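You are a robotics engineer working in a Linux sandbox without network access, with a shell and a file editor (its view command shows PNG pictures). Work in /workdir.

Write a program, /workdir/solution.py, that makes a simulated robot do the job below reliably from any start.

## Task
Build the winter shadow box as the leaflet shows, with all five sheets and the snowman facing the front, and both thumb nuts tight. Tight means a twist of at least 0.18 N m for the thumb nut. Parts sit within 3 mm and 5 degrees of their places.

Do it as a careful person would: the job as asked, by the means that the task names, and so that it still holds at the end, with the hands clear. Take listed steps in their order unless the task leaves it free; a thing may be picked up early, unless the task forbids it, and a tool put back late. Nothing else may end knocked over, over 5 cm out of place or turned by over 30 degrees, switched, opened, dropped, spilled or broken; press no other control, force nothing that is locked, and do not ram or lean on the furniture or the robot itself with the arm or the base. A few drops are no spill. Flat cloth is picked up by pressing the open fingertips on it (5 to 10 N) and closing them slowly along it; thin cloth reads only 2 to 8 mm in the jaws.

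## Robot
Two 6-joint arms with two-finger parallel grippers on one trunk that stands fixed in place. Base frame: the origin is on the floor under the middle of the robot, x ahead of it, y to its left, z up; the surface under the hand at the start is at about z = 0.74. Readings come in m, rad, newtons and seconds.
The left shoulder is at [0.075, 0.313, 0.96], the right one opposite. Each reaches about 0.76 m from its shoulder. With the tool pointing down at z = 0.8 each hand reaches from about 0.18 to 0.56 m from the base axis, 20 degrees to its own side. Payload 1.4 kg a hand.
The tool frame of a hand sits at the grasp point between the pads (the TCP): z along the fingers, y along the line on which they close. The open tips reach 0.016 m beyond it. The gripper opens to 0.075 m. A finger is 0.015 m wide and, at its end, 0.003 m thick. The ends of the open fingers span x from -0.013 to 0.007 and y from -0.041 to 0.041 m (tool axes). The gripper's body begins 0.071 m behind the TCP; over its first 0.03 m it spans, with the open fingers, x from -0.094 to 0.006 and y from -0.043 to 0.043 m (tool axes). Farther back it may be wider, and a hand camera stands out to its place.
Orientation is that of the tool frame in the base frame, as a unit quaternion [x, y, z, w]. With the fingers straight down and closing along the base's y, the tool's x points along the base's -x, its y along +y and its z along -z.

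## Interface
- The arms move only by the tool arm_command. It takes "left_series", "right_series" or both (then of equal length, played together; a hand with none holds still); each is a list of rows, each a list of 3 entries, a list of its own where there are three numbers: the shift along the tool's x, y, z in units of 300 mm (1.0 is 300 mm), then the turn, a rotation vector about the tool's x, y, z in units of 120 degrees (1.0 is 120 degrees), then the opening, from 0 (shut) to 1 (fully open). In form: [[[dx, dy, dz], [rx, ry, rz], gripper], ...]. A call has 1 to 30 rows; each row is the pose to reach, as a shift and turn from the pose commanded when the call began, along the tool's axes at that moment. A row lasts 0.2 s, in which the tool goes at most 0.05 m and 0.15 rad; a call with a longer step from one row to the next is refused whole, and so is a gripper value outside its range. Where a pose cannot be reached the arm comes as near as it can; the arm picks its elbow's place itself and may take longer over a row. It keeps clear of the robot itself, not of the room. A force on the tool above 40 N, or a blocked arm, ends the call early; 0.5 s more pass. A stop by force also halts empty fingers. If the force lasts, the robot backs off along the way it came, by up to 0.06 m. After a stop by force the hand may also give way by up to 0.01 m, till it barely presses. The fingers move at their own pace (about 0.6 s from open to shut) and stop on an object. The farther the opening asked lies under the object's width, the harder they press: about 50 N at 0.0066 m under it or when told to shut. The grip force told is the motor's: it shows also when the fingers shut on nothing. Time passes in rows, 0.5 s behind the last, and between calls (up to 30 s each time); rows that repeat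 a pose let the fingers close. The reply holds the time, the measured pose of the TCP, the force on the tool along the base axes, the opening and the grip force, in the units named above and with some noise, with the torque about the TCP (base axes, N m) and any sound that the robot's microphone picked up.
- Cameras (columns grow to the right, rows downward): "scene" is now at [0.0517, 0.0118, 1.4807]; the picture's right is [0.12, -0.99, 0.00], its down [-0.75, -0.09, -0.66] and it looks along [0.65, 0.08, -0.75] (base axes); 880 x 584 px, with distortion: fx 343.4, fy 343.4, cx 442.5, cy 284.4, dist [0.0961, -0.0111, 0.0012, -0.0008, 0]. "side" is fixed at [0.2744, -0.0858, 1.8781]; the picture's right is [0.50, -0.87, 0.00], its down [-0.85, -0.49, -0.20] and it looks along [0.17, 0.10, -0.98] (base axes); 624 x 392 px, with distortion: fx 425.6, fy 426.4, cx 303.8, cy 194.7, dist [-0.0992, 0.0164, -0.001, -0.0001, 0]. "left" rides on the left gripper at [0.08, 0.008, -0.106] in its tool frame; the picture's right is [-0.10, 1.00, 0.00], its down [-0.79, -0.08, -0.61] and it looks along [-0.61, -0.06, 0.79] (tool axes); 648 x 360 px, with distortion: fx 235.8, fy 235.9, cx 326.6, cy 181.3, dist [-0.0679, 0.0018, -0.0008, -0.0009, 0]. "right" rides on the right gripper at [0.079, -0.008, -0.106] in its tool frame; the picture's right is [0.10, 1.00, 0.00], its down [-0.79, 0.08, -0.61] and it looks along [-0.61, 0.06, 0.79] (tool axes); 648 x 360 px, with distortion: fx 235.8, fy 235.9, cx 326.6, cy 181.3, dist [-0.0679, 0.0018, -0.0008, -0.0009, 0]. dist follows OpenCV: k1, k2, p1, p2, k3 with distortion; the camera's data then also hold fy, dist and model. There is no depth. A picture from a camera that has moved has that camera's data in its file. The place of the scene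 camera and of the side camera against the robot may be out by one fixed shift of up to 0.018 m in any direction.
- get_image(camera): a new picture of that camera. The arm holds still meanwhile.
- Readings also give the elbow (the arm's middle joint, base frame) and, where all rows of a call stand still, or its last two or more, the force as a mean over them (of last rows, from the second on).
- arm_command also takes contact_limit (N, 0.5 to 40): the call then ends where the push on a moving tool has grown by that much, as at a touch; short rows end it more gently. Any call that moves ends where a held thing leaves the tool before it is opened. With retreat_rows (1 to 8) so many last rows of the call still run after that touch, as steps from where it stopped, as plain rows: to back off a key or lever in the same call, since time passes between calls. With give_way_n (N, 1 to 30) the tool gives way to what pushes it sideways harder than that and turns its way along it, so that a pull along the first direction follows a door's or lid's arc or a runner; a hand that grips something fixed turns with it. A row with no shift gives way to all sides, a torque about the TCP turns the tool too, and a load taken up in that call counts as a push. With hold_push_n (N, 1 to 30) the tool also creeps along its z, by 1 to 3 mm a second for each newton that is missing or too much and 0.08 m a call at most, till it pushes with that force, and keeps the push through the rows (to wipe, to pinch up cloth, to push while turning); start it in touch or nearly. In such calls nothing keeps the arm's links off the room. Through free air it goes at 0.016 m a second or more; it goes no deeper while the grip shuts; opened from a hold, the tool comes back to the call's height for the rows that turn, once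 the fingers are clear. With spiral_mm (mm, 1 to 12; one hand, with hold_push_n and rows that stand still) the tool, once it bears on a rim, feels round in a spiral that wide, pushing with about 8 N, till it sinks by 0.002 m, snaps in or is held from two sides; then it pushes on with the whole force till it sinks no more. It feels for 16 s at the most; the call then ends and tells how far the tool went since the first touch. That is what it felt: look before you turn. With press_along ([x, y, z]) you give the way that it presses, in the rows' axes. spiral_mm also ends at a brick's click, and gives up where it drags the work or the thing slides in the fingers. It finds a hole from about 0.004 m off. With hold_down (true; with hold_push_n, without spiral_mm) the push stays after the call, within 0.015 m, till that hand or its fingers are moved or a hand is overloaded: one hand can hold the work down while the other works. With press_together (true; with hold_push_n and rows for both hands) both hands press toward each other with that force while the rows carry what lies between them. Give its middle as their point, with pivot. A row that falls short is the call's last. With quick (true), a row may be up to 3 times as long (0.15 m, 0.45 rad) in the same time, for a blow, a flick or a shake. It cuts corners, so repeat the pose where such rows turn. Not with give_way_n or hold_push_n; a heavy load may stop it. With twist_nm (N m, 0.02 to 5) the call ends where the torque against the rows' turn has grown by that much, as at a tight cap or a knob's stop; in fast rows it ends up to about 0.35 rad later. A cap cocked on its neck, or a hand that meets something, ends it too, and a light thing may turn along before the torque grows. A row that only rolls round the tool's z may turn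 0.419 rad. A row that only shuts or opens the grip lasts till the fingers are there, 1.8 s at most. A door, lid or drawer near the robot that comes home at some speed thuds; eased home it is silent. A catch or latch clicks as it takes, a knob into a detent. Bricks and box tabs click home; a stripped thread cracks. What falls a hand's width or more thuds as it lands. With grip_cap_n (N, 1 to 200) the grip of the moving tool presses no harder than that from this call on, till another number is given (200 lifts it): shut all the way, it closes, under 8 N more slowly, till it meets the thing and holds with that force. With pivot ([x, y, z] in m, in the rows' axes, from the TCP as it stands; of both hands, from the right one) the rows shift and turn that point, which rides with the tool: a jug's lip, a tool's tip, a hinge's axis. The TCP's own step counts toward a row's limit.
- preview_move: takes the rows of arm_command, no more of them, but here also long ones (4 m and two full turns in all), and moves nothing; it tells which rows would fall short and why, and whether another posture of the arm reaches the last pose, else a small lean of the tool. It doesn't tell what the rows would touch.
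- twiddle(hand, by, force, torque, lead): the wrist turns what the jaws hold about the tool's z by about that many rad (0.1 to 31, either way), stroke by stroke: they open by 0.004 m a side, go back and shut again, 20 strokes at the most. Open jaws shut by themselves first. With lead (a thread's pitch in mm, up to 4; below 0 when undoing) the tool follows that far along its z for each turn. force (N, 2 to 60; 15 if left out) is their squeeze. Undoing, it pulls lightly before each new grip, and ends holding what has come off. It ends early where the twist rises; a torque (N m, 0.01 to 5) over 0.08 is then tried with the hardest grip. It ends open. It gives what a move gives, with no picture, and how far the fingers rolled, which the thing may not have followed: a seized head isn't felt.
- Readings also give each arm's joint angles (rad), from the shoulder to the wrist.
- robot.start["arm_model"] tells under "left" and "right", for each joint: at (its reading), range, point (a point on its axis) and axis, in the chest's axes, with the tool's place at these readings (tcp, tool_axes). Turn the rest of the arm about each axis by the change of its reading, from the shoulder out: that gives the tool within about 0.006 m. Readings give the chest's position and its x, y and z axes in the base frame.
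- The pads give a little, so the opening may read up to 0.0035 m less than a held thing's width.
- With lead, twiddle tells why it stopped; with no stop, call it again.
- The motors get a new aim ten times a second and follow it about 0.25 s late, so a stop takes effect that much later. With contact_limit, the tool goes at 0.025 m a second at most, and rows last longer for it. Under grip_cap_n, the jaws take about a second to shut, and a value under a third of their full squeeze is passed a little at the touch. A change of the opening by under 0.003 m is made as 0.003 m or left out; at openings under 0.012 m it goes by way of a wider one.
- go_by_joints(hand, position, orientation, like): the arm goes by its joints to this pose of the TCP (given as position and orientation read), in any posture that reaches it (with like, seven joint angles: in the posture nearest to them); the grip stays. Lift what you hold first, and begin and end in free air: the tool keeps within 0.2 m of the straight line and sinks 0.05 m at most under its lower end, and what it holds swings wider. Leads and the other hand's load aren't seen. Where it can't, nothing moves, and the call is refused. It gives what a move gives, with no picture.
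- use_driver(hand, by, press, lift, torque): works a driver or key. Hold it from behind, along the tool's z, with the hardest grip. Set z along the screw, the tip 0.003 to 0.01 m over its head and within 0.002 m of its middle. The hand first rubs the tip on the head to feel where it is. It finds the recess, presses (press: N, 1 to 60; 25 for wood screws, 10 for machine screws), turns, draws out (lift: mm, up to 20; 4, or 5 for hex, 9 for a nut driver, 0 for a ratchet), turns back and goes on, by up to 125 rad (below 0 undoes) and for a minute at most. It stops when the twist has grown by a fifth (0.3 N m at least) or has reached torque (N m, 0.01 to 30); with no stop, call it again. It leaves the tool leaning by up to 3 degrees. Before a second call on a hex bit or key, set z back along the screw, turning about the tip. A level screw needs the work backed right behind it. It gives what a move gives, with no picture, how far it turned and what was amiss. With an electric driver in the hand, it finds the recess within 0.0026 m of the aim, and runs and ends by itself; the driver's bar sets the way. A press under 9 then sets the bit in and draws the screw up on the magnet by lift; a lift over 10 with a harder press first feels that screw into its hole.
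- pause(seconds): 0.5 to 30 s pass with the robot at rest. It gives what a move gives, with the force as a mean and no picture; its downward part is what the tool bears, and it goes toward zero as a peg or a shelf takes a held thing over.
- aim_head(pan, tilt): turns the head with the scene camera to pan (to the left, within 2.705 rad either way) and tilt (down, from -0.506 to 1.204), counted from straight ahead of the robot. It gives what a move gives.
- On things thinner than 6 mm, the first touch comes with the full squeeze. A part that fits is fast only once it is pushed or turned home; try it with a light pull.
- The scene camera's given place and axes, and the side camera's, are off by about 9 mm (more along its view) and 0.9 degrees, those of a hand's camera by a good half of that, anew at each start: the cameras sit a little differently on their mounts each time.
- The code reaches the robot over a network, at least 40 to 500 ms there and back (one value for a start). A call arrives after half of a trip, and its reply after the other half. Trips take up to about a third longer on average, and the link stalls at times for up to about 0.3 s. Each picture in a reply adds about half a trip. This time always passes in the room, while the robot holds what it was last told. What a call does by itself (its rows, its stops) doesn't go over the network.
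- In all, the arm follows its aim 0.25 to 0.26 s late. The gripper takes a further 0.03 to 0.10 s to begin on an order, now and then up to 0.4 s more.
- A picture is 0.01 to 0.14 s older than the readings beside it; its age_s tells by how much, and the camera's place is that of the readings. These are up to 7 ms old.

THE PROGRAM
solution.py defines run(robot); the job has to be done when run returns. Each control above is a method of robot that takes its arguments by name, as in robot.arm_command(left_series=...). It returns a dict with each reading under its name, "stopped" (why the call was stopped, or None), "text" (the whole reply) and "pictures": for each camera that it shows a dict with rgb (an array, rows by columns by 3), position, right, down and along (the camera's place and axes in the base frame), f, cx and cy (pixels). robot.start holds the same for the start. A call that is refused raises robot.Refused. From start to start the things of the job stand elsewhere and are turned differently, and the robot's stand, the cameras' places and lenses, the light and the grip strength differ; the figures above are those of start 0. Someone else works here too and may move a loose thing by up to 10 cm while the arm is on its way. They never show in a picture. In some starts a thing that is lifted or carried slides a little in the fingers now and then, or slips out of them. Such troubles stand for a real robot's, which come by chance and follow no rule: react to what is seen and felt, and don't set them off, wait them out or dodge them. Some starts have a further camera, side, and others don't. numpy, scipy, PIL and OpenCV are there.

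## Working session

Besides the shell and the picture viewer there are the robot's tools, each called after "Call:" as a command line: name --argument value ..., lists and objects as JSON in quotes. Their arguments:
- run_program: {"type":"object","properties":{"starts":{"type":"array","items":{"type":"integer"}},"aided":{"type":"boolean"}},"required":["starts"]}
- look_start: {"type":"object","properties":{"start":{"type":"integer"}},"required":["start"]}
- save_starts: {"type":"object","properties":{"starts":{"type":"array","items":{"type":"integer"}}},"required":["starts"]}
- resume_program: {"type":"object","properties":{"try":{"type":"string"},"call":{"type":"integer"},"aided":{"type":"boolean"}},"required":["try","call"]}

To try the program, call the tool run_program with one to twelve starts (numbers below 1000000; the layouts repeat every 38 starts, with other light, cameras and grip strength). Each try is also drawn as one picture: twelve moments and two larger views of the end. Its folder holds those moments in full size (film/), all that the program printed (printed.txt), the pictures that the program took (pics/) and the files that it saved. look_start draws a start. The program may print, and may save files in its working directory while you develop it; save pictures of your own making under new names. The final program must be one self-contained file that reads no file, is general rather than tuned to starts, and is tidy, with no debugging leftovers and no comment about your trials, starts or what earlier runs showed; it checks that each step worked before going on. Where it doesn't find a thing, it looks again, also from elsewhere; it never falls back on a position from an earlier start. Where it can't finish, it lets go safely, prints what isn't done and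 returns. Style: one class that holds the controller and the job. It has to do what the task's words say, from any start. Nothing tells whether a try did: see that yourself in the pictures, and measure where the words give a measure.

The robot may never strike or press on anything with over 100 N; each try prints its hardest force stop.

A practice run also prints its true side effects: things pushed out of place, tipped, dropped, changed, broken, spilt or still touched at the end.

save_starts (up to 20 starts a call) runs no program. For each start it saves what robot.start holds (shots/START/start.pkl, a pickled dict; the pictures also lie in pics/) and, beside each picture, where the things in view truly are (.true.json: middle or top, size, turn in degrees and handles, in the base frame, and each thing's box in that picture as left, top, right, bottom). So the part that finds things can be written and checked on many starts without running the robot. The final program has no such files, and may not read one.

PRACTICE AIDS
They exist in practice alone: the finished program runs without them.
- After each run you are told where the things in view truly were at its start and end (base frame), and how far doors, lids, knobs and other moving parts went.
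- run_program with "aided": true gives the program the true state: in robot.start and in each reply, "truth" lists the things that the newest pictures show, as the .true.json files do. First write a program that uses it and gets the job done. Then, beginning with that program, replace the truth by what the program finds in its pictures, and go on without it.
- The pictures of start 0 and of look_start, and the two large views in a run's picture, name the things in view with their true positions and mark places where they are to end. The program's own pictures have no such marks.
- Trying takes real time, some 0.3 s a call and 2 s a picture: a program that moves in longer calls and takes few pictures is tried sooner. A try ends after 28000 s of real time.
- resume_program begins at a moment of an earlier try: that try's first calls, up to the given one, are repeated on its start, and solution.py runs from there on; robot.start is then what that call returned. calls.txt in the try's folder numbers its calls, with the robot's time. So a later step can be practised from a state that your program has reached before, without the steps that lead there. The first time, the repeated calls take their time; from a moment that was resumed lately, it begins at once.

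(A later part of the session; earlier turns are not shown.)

Call:
run_program --starts '[0]' --aided true

```text
start 0: the program ran to its end; ended at 31 s after 24 calls; force stops 0; side effects: none; picture: runs/004_start0/film.png
truly, at the start (base frame, m): night sky sheet middle [0.532, 0.273, 0.799], turned -90.0 degrees; village sheet middle [0.667, 0.273, 0.799], turned -90.0 degrees; fir wood sheet middle [0.487, 0.273, 0.799], turned -90.0 degrees; snowdrift sheet middle [0.622, 0.273, 0.799], turned -90.0 degrees; front arch sheet middle [0.577, 0.273, 0.799], turned -90.0 degrees; shadow box roof middle [0.635, -0.19, 0.764], turned -90.0 degrees; wooden snowman figure middle [0.534, -0.317, 0.778], turned -35.0 degrees; wooden fir figure middle [0.481, -0.225, 0.779], turned 16.0 degrees; thumb nut middle [0.517, -0.089, 0.755], turned -142.0 degrees; thumb nut middle [0.473, -0.147, 0.755], turned -92.0 degrees
truly, at the end (base frame, m): night sky sheet middle [0.532, 0.273, 0.799], turned -90.0 degrees; village sheet middle [0.667, 0.273, 0.799], turned -90.0 degrees; fir wood sheet middle [0.487, 0.273, 0.799], turned -90.0 degrees; snowdrift sheet middle [0.622, 0.273, 0.799], turned -90.0 degrees; front arch sheet middle [0.577, 0.273, 0.799], turned -90.0 degrees; shadow box roof middle [0.635, -0.19, 0.764], turned -90.0 degrees; wooden snowman figure middle [0.534, -0.317, 0.778], turned -35.0 degrees; wooden fir figure middle [0.481, -0.225, 0.779], turned 16.0 degrees; thumb nut middle [0.517, -0.089, 0.755], turned -142.0 degrees; thumb nut middle [0.473, -0.147, 0.755], turned -92.0 degrees; shadow box frame middle [0.563, 0.038, 0.815], turned -90.0 degrees; shadow box board middle [0.577, 0.038, 0.751], turned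 -90.0 degrees; leaflet middle [0.843, -0.29, 0.873], turned -93.0 degrees
0, 'foot_top_z': [0.74, 0.763]}
right t=20.4 to [ 0.55 -0.04  0.85] err [-7.8 -2.3 -1.6] [0.7 0.1 0.2] F [-4.5, -2.5, 1.2] op 0.0599 None []
    {'name': 'shadow box frame', 'centre': [0.563, 0.038, 0.815], 'size': [0.18, 0.148, 0.132], 'yaw': -90.0, 'tilt': 0, 'foot_top_z': [0.749, 0.88]}
    {'name': 'shadow box board', 'centre': [0.577, 0.038, 0.751], 'size': [0.72, 0.26, 0.023], 'yaw': -90.0, 'tilt': 0, 'foot_top_z': [0.74, 0.763]}
right t=22.5 to [ 0.55 -0.04  0.85] err [-7.  -2.4 -1.1] [ 0.8 -0.2 -0.1] F [-4.4, -3.0, 0.0] op 0.0224 None []
    {'name': 'shadow box frame', 'centre': [0.563, 0.038, 0.815], 'size': [0.18, 0.148, 0.132], 'yaw': -90.0, 'tilt': 0, 'foot_top_z': [0.749, 0.88]}
    {'name': 'shadow box board', 'centre': [0.577, 0.038, 0.751], 'size': [0.72, 0.26, 0.023], 'yaw': -90.0, 'tilt': 0, 'foot_top_z': [0.74, 0.763]}
right t=25.2 to [ 0.55  -0.04   0.875] err [ -7.2  -2.8 -22.9] [ 0.7  0.4 -0.4] F [-3.3, -1.3, -6.8] op 0.0224 None []
    {'name': 'shadow box frame', 'centre': [0.563, 0.038, 0.817], 'size': [0.18, 0.148, 0.132], 'yaw': -90.0, 'tilt': 1, 'foot_top_z': [0.75, 0.883]}
    {'name': 'shadow box board', 'centre': [0.577, 0.038, 0.751], 'size': [0.72, 0.26, 0.023], 'yaw': -90.0, 'tilt': 0, 'foot_top_z': [0.74, 0.763]}
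    {'name': 'shadow box frame', 'centre': [0.563, 0.038, 0.817], 'size': [0.18, 0.148, 0.132], 'yaw': -90.0, 'tilt': 1, 'foot_top_z': [0.75, 0.883]}
    {'name': 'shadow box board', 'centre': [0.577, 0.038, 0.751], 'size': [0.72, 0.26, 0.023], 'yaw': -90.0, 'tilt': 0, 'foot_top_z': [0.74, 0.763]}
right t=28.0 to [ 0.55 -0.04  0.85] err [-6.8 -2.6 -0.1] [ 0.7  0.4 -0.4] F [0.0, -0.1, 0.9] op 0.0224 None []
    {'name': 'shadow box frame', 'centre': [0.563, 0.038, 0.815], 'size': [0.18, 0.148, 0.132], 'yaw': -90.0, 'tilt': 0, 'foot_top_z': [0.749, 0.882]}
    {'name': 'shadow box board', 'centre': [0.577, 0.038, 0.751], 'size': [0.72, 0.26, 0.023], 'yaw': -90.0, 'tilt': 0, 'foot_top_z': [0.74, 0.763]}
right t=29.9 to [ 0.55 -0.04  0.85] err [-4.6 -1.7  0.7] [ 0.9 -0.2 -0.1] F [-2.0, -1.6, 2.4] op 0.0602 None []
right t=31.3 to [ 0.5  -0.04  0.92] err [ 4.9  0.1 -6. ] [ 1.4 -0.5  0.9] F [3.7, 1.1, 0.0] op 0.0602 None []
    {'name': 'shadow box frame', 'centre': [0.563, 0.038, 0.815], 'size': [0.18, 0.148, 0.132], 'yaw': -90.0, 'tilt': 0, 'foot_top_z': [0.749, 0.88]}
    {'name': 'shadow box board', 'centre': [0.577, 0.038, 0.751], 'size': [0.72, 0.26, 0.023], 'yaw': -90.0, 'tilt': 0, 'foot_top_z': [0.74, 0.763]}
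```

```bash
cd /workdir; grep -v "'name'" runs/004_start0/printed.txt | cut -c1-220
```

```text
right t=3.0 to [ 0.38 -0.1   0.85] err [-7.7 -3.5  0.4] [0.1 1.1 0.8] F [-3.1, -1.5, -0.1] op 0.0 None []
right t=4.2 to [ 0.39 -0.1   0.79] err [-3.3  3.6  5.1] [0.5 0.3 0.3] F [0.7, 1.1, 1.2] op 0.0 None []
right t=7.5 to [ 0.39 -0.1   0.73] err [ 0.7  6.5 25.2] [ 0.9 -0.3  0.3] F [-0.9, 1.0, 1.6] op 0.0 stopped in row 13 (right hand): the force on the tool changed by as much as was asked; the commanded pose now lies on the
clock: 7.5
left_position: [0.2398, 0.489, 0.9957]
left_orientation: [-0.003, 1.0, 0.003, -0.001]
left_ft_force: [0.6, 0.7, 0.2]
left_ft_torque: [0.04, 0.01, -0.03]
left_opening: 0.075
left_gripper_force: 0.0
left_joint angles: [-0.7, 0.079, 0.0, 1.682, 1.379, 1.576, -0.693]
left_elbow: [0.091, 0.326, 1.223]
right_position: [0.3907, -0.0935, 0.7552]
right_orientation: [-0.002, 0.991, 0.008, 0.133]
right_ft_force: [-0.9, 1.0, 1.6]
right_ft_torque: [-0.04, -0.02, -0.03]
right_opening: 0.0
right_gripper_force: 36.4
right_joint angles: [0.555, 0.663, 0.0, 1.881, 0.361, 1.696, 0.536]
right_elbow: [0.2152, -0.204, 1.168]
right joints allow a turn about the tool's z of: [1.571, -2.618]
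chest position: [-0.0003, 0.0001, 0.96]
chest axes: [[1.0, 0.0, 0.0001], [0.0, 1.0, 0.0], [-0.0001, 0.0, 1.0]]
head pan, tilt: [0.12, 0.85]
stopped in row 13 (right hand): the force on the tool changed by as much as was asked; the commanded pose now lies on the row's line, as far along as the tool got
right t=8.5 to [ 0.3907 -0.0935  0.7612] err [ 0.  -0.1 -5.7] [ 0.9 -0.3  0.3] F [0.5, 0.8, -0.7] op 0.0 None []
right t=12.6 to [ 0.4757 -0.0935  0.7612] err [0.2 1.9 7. ] [ 0.9 -1.6 -0.1] F [-4.8, -2.7, 1.1] op 0.0 None []
clock: 12.6
left_position: [0.2398, 0.4891, 0.9957]
left_orientation: [-0.003, 1.0, 0.003, -0.001]
left_ft_force: [-0.5, -0.9, -0.6]
left_ft_torque: [0.03, 0.01, -0.01]
left_opening: 0.075
left_grippe
right t=13.7 to [ 0.4459 -0.0916  0.7782] err [  6.9  -6.7 -13.4] [ 0.5 -0.6  0.3] F [3.5, 0.9, -0.3] op 0.0 None []
right t=15.7 to [ 0.4459 -0.0916  0.9282] err [  1.1  -9.2 -18.1] [-0.   0.3  0.2] F [0.0, -1.3, -1.2] op 0.0599 None []
right t=17.1 to [ 0.52 -0.04  0.9 ] err [-5.4 -7.4 -0.5] [1.  0.8 0.8] F [-2.1, -2.3, -0.2] op 0.0599 None []
right t=20.4 to [ 0.55 -0.04  0.85] err [-7.8 -2.3 -1.6] [0.7 0.1 0.2] F [-4.5, -2.5, 1.2] op 0.0599 None []
right t=22.5 to [ 0.55 -0.04  0.85] err [-7.  -2.4 -1.1] [ 0.8 -0.2 -0.1] F [-4.4, -3.0, 0.0] op 0.0224 None []
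right t=25.2 to [ 0.55  -0.04   0.875] err [ -7.2  -2.8 -22.9] [ 0.7  0.4 -0.4] F [-3.3, -1.3, -6.8] op 0.0224 None []
right t=28.0 to [ 0.55 -0.04  0.85] err [-6.8 -2.6 -0.1] [ 0.7  0.4 -0.4] F [0.0, -0.1, 0.9] op 0.0224 None []
right t=29.9 to [ 0.55 -0.04  0.85] err [-4.6 -1.7  0.7] [ 0.9 -0.2 -0.1] F [-2.0, -1.6, 2.4] op 0.0602 None []
right t=31.3 to [ 0.5  -0.04  0.92] err [ 4.9  0.1 -6. ] [ 1.4 -0.5  0.9] F [3.7, 1.1, 0.0] op 0.0602 None []
```

```bash
cd /workdir; python3 - <<'E'
from common import *; from kin import *
np.set_printoptions(precision=1,suppress=True)
st,rec=pickle.load(open('runs/003_start0/rec.pkl','rb'))
for h in ('left','right'):
  A=Arm(st['arm_model'][h],np.array([0,0,.96]))
  for t,c,r in rec:
    if c!=h: continue
    q=np.array(r[h+'_joint angles'])[[0,1,3,4,5,6]]; p,R,_,_=A.fk(q)
    Rm=Rot.from_quat(r[h+'_orientation']).as_matrix(); pm=np.array(r[h+'_position'])
    pc=r['pictures'][c]
    print(h,(p-pm)*1000,np.degrees(Rot.from_matrix(R@Rm.T).as_rotvec())*10, (ik2(h,pm,Rm)[0]-q)*1000, (Rm.T@(pc['position']-pm)*1000), np.degrees(Rot.from_matrix(Rm.T@Rc(pc).T).as_rotvec()))
for i in range(0,38,4):
    r=start(i)
    for h in('left','right'):
        pc=r['pictures'][h]; Rm=Rot.from_quat(r[h+'_orientation']).as_matrix(); pm=np.array(r[h+'_position'])
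        print(i,h,(Rm.T@(pc['position']-pm)*1000), np.degrees(Rot.from_matrix(Rm.T@Rc(pc).T).as_rotvec()),pc['f'],pc['cx'],pc['cy'],list(pc['dist']))
E
```

```text
Traceback (most recent call last):
  File "<stdin>", line 8, in <module>
KeyError: 'left_joint angles'
```

```bash
cd /workdir; python3 - <<'E'
from common import *; from kin import *
np.set_printoptions(precision=1,suppress=True)
st,rec=pickle.load(open('runs/003_start0/rec.pkl','rb'))
print(list(rec[0][2]))
for i in range(0,38,4):
    r=start(i)
    for h in('left','right'):
        pc=r['pictures'][h]; Rm=Rot.from_quat(r[h+'_orientation']).as_matrix(); pm=np.array(r[h+'_position'])
        A=Arm(st['arm_model'][h],np.array([0,0,.96]))
        q=np.array(r[h+'_joint angles'])[[0,1,3,4,5,6]]; p,R,_,_=A.fk(q)
        print(i,h,(p-pm)*1000,(Rm.T@(pc['position']-pm)*1000), np.degrees(Rot.from_matrix(Rm.T@Rc(pc).T).as_rotvec()),pc['f'],pc['cx'],pc['cy'],pc['dist']*1000, r['chest position'])
E
```

```text
['stopped', 'text', 'taken', 'truth', 'pictures']
0 left [ 0.1  0.  -0.1] [  79.4    7.8 -106. ] [-28.4 -31.4  91.6] 235.8 326.6 181.3 [-67.9   1.8  -0.8  -0.9   0. ] [-0.0002, 0.0001, 0.96]
0 right [-0.3 -0.2  0.2] [  80.2   -8.1 -106.6] [-30.4 -27.8  81. ] 235.8 326.6 181.3 [-67.9   1.8  -0.8  -0.9   0. ] [-0.0002, 0.0001, 0.96]
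4 left [ 0.1  0.1 -0. ] [  80.1    7.8 -106.2] [-28.4 -31.4  91.8] 235.8 326.6 181.3 [-67.9   1.8  -0.8  -0.9   0. ] [0.0001, 0.0002, 0.9601]
4 right [-0.3  0.2 -0.1] [  78.6   -7.7 -106.4] [-30.5 -27.8  81.2] 235.8 326.6 181.3 [-67.9   1.8  -0.8  -0.9   0. ] [0.0001, 0.0002, 0.9601]
8 left [-0.3  0.1 -0. ] [  79.2    7.6 -106.3] [-28.5 -31.3  91.6] 235.8 326.6 181.3 [-67.9   1.8  -0.8  -0.9   0. ] [0.0002, -0.0001, 0.9599]
8 right [-0.3 -0.1 -0.1] [  80.3   -7.1 -106.6] [-30.5 -27.7  81.1] 235.8 326.6 181.3 [-67.9   1.8  -0.8  -0.9   0. ] [0.0002, -0.0001, 0.9599]
12 left [-0.1  0.1 -0.1] [  80.2    7.9 -105.9] [-28.5 -31.4  91.6] 235.8 326.6 181.3 [-67.9   1.8  -0.8  -0.9   0. ] [0.0001, -0.0001, 0.96]
12 right [-0.3 -0.2  0.1] [  78.7   -9.  -106.4] [-30.7 -27.7  81. ] 235.8 326.6 181.3 [-67.9   1.8  -0.8  -0.9   0. ] [0.0001, -0.0001, 0.96]
16 left [ 0.8 -0.  -0.2] [  79.6    8.5 -106. ] [-28.4 -31.3  91.8] 235.8 326.6 181.3 [-67.9   1.8  -0.8  -0.9   0. ] [-0.0, 0.0002, 0.9601]
16 right [-0.5  0.   0.1] [  79.4   -9.3 -106.5] [-30.4 -27.6  81.1] 235.8 326.6 181.3 [-67.9   1.8  -0.8  -0.9   0. ] [-0.0, 0.0002, 0.9601]
20 left [-0.   0.2  0. ] [  79.4    7.5 -106. ] [-28.4 -31.5  91.7] 235.8 326.6 181.3 [-67.9   1.8  -0.8  -0.9   0. ] [-0.0, -0.0001, 0.96]
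20 right [ 0.1  0.5 -0. ] [  79.4   -6.5 -106.3] [-30.6 -27.7  81. ] 235.8 326.6 181.3 [-67.9   1.8  -0.8  -0.9   0. ] [-0.0, -0.0001, 0.96]
24 left [ 0.3 -0.1 -0.2] [  79.     7.1 -106. ] [-28.5 -31.3  91.7] 235.8 326.6 181.3 [-67.9   1.8  -0.8  -0.9   0. ] [0.0001, -0.0001, 0.9599]
24 right [-0.3  0.1 -0.1] [  80.2   -6.5 -106.6] [-30.6 -27.7  81.1] 235.8 326.6 181.3 [-67.9   1.8  -0.8  -0.9   0. ] [0.0001, -0.0001, 0.9599]
28 left [ 0.2 -0.1 -0.1] [  80.2    7.4 -105.9] [-28.6 -31.2  91.8] 235.8 326.6 181.3 [-67.9   1.8  -0.8  -0.9   0. ] [0.0001, -0.0002, 0.9601]
28 right [-0.3 -0.2  0.1] [  78.2   -8.2 -106.8] [-30.7 -27.6  81.1] 235.8 326.6 181.3 [-67.9   1.8  -0.8  -0.9   0. ] [0.0001, -0.0002, 0.9601]
32 left [-0.3  0.   0.2] [  79.4    7.5 -106.3] [-28.4 -31.4  91.7] 235.8 326.6 181.3 [-67.9   1.8  -0.8  -0.9   0. ] [-0.0001, -0.0001, 0.96]
32 right [0.1 0.2 0.2] [  79.1   -6.9 -106.4] [-30.4 -27.7  81. ] 235.8 326.6 181.3 [-67.9   1.8  -0.8  -0.9   0. ] [-0.0001, -0.0001, 0.96]
36 left [0.1 0.4 0.1] [  79.4    8.  -106.2] [-28.5 -31.5  91.8] 235.8 326.6 181.3 [-67.9   1.8  -0.8  -0.9   0. ] [-0.0001, -0.0, 0.9602]
36 right [-0.4 -0.  -0.1] [  80.5   -7.8 -106.1] [-30.6 -27.8  81.1] 235.8 326.6 181.3 [-67.9   1.8  -0.8  -0.9   0. ] [-0.0001, -0.0, 0.9602]
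```

```bash
cd /workdir; cat > e3.py <<'E'
def run(robot):
    b=B(robot); K6=[0,1,3,4,5,6]
    np.set_printoptions(precision=1,suppress=True,linewidth=200)
    A={h:Arm(robot.start['arm_model'][h],np.array([0,0,.96])) for h in('left','right')}
    data=[]
    def jmove(h,q,n=1,hold=1):
        p,R,_,_=A[h].fk(q); p0,R0=b.cmd[h]
        d=R0.T@(p-p0); w=log(R0.T@R)
        rows=[[list(d*min(1,k/n)/0.3),list(w*min(1,k/n)/np.radians(120)),b.op[h]] for k in range(1,n+1+hold)]
        b.last=robot.arm_command(**{h+'_series':rows}); b.cmd[h]=(p,R)
        qm=np.array(b.last[h+'_joint angles'])[K6]; data.append((h,q,qm,b.last))
        return qm
    for h,p,R in (('right',[0.45,-0.15,0.92],down(0,20)),('left',[0.6,0.2,0.92],down(0,30))):
        b.move(h,p,R); q0=A[h].ik(np.array(p),R,ik2(h,np.array(p),R)[0])[0]
        seq=list(np.arange(0,0.05,0.004))+list(np.arange(0.048,-0.05,-0.004))+list(np.arange(-0.048,0.03,0.012))+[0.025,0.026,0.027,0.028,0.029,0.03,0.03,0.03]
        for s in seq:
            q=q0+s*np.array([1,-1,1,1,-1,1]); qm=jmove(h,q); print(h,round(s*1000),(qm-q0)*1000,(qm-q)*1000,b.last[h+'_ft_force'],b.last[h+'_ft_torque'])
        for k in range(20):
            q=q0+np.random.uniform(-.04,.04,6); qm=jmove(h,q,n=2,hold=k%2*2); print(h,(q-q0)*1000,(qm-q0)*1000,(qm-q)*1000)
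    def tr(c='scene'):
        b.pic(c)
        for t in b.rec[-1][2]['truth']:
            if 'board' in t['name'] or 'frame' in t['name']: print('   ',t)
    b.move('right',[0.38,-0.1,0.85],down(0,15),op=0.0)
    b.move('right',[0.42,-0.1,0.79]); tr('right')
    b.move('right',[0.42,-0.1,0.745],step=0.005)
    r=b.move('right',[0.5,-0.1,0.745],step=0.005,contact_limit=20); print(r['text'][:200]); tr('right')
    p,R=b.pose('right'); b.cmd['right']=(p,b.cmd['right'][1])
    b.move('right',p+[-0.03,0,0.01]); tr('right')
    b.move('right',p+[-0.03,0,0.16],op=0.06)
    pickle.dump(data,open('data.pkl','wb'))
E
cat base.py kin.py e3.py > solution.py
```

```text
(no output)
```

Call:
run_program --starts '[0]' --aided true

```text
start 0: the program ran to its end; ended at 171 s after 157 calls; force stops 0; side effects: none; picture: runs/005_start0/film.png
truly, at the start (base frame, m): night sky sheet middle [0.532, 0.273, 0.799], turned -90.0 degrees; village sheet middle [0.667, 0.273, 0.799], turned -90.0 degrees; fir wood sheet middle [0.487, 0.273, 0.799], turned -90.0 degrees; snowdrift sheet middle [0.622, 0.273, 0.799], turned -90.0 degrees; front arch sheet middle [0.577, 0.273, 0.799], turned -90.0 degrees; shadow box roof middle [0.635, -0.19, 0.764], turned -90.0 degrees; wooden snowman figure middle [0.534, -0.317, 0.778], turned -35.0 degrees; wooden fir figure middle [0.481, -0.225, 0.779], turned 16.0 degrees; thumb nut middle [0.517, -0.089, 0.755], turned -142.0 degrees; thumb nut middle [0.473, -0.147, 0.755], turned -92.0 degrees
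truly, at the end (base frame, m): night sky sheet middle [0.532, 0.273, 0.799], turned -90.0 degrees; village sheet middle [0.667, 0.273, 0.799], turned -90.0 degrees; fir wood sheet middle [0.487, 0.272, 0.799], turned -90.0 degrees; snowdrift sheet middle [0.622, 0.273, 0.799], turned -90.0 degrees; front arch sheet middle [0.577, 0.273, 0.799], turned -90.0 degrees; shadow box roof middle [0.637, -0.19, 0.764], turned -90.0 degrees; wooden snowman figure middle [0.536, -0.318, 0.778], turned -35.0 degrees; wooden fir figure middle [0.483, -0.226, 0.779], turned 16.0 degrees; thumb nut middle [0.518, -0.089, 0.755], turned -142.0 degrees; thumb nut middle [0.474, -0.148, 0.755], turned -92.0 degrees; shadow box frame middle [0.565, 0.038, 0.815], turned -90.0 degrees; shadow box board middle [0.578, 0.038, 0.751], turned -90.0 degrees; leaflet middle [0.843, -0.29, 0.873], turned -93.0 degrees
1.7] [ 20.6  -6.3 -23.9   7.7  19.   -5.3] [-3.3 -6.1 -5.5 24.2  6.  -7. ]
left [ -4.2  10.8  38.2   8.1 -24.7  -0.5] [ 4.6 -0.3 -2.9  8.7 -8.  -7.3] [  8.8 -11.1 -41.1   0.6  16.7  -6.8]
left [ 18.5 -12.9  31.4 -31.9 -21.4  31.3] [  9.6  -2.3  20.1 -12.3 -15.   20.7] [ -8.9  10.6 -11.3  19.6   6.4 -10.6]
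left [ 35.9  34.   32.3  22.2 -10.2  -0.3] [ 29.6  12.7  21.1   0.7 -14.   11.7] [ -6.3 -21.3 -11.2 -21.5  -3.8  12. ]
left [-25.7 -38.4 -28.6   9.4  10.5 -38.2] [-23.4 -14.3  -5.9   5.7   2.  -30.3] [ 2.3 24.1 22.7 -3.7 -8.5  8. ]
left [14.9 13.  24.8 19.1 22.9 21.1] [ 8.6 -9.3 -4.9 12.7 11.   2.7] [ -6.3 -22.3 -29.7  -6.4 -11.9 -18.4]
left [ 28.4 -14.9 -16.9  -3.7   5.9  23.4] [ 18.6 -11.3  -9.9  10.7   9.   14.7] [-9.7  3.6  6.9 14.3  3.1 -8.6]
right t=159.9 to [ 0.4 -0.1  0.8] err [-0.5 -1.7  4.9] [0.3 0.5 0.9] F [0.0, -0.4, 0.9] op 0.0 None []
right t=161.2 to [ 0.4 -0.1  0.8] err [-8.3 -0.4  3.5] [-0.4  0.7 -0.6] F [-3.4, -1.1, 0.8] op 0.0 None []
    {'name': 'shadow box frame', 'centre': [0.563, 0.038, 0.815], 'size': [0.18, 0.148, 0.132], 'yaw': -90.0, 'tilt': 0, 'foot_top_z': [0.749, 0.88]}
    {'name': 'shadow box board', 'centre': [0.577, 0.038, 0.751], 'size': [0.72, 0.26, 0.023], 'yaw': -90.0, 'tilt': 0, 'foot_top_z': [0.74, 0.763]}
right t=164.1 to [ 0.4 -0.1  0.7] err [1.9 5.2 9.9] [ 0.4 -0.7 -0.4] F [-1.4, 0.9, 4.3] op 0.0 None []
right t=168.1 to [ 0.5 -0.1  0.7] err [-60.7   4.9  12.7] [-0.5 12.   1.3] F [-14.0, -1.4, 9.0] op 0.0 None []
clock: 168.1
left_position: [0.5986, 0.1891, 0.9292]
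left_orientation: [0.001, 0.964, -0.002, 0.266]
left_ft_force: [-2.9, 0.5, -1.5]
left_ft_torque: [0.04, 0.0, -0.06]
left_opening: 0.075
left_grippe
    {'name': 'shadow box frame', 'centre': [0.563, 0.038, 0.815], 'size': [0.18, 0.148, 0.132], 'yaw': -90.0, 'tilt': 0, 'foot_top_z': [0.749, 0.88]}
    {'name': 'shadow box board', 'centre': [0.577, 0.038, 0.751], 'size': [0.72, 0.26, 0.023], 'yaw': -90.0, 'tilt': 0, 'foot_top_z': [0.74, 0.763]}
right t=169.2 to [ 0.4 -0.1  0.8] err [ 28.1  -0.3 -10.8] [1.3 8.2 1.7] F [-1.7, 3.0, 5.7] op 0.0 None []
    {'name': 'shadow box frame', 'centre': [0.563, 0.038, 0.815], 'size': [0.18, 0.148, 0.132], 'yaw': -90.0, 'tilt': 0, 'foot_top_z': [0.749, 0.88]}
    {'name': 'shadow box board', 'centre': [0.577, 0.038, 0.751], 'size': [0.72, 0.26, 0.023], 'yaw': -90.0, 'tilt': 0, 'foot_top_z': [0.74, 0.763]}
right t=171.1 to [ 0.4 -0.1  0.9] err [ 59.4  -4.  -25.7] [ 0.4  1.4 -0.4] F [0.2, -0.5, -2.4] op 0.0594 None []
```

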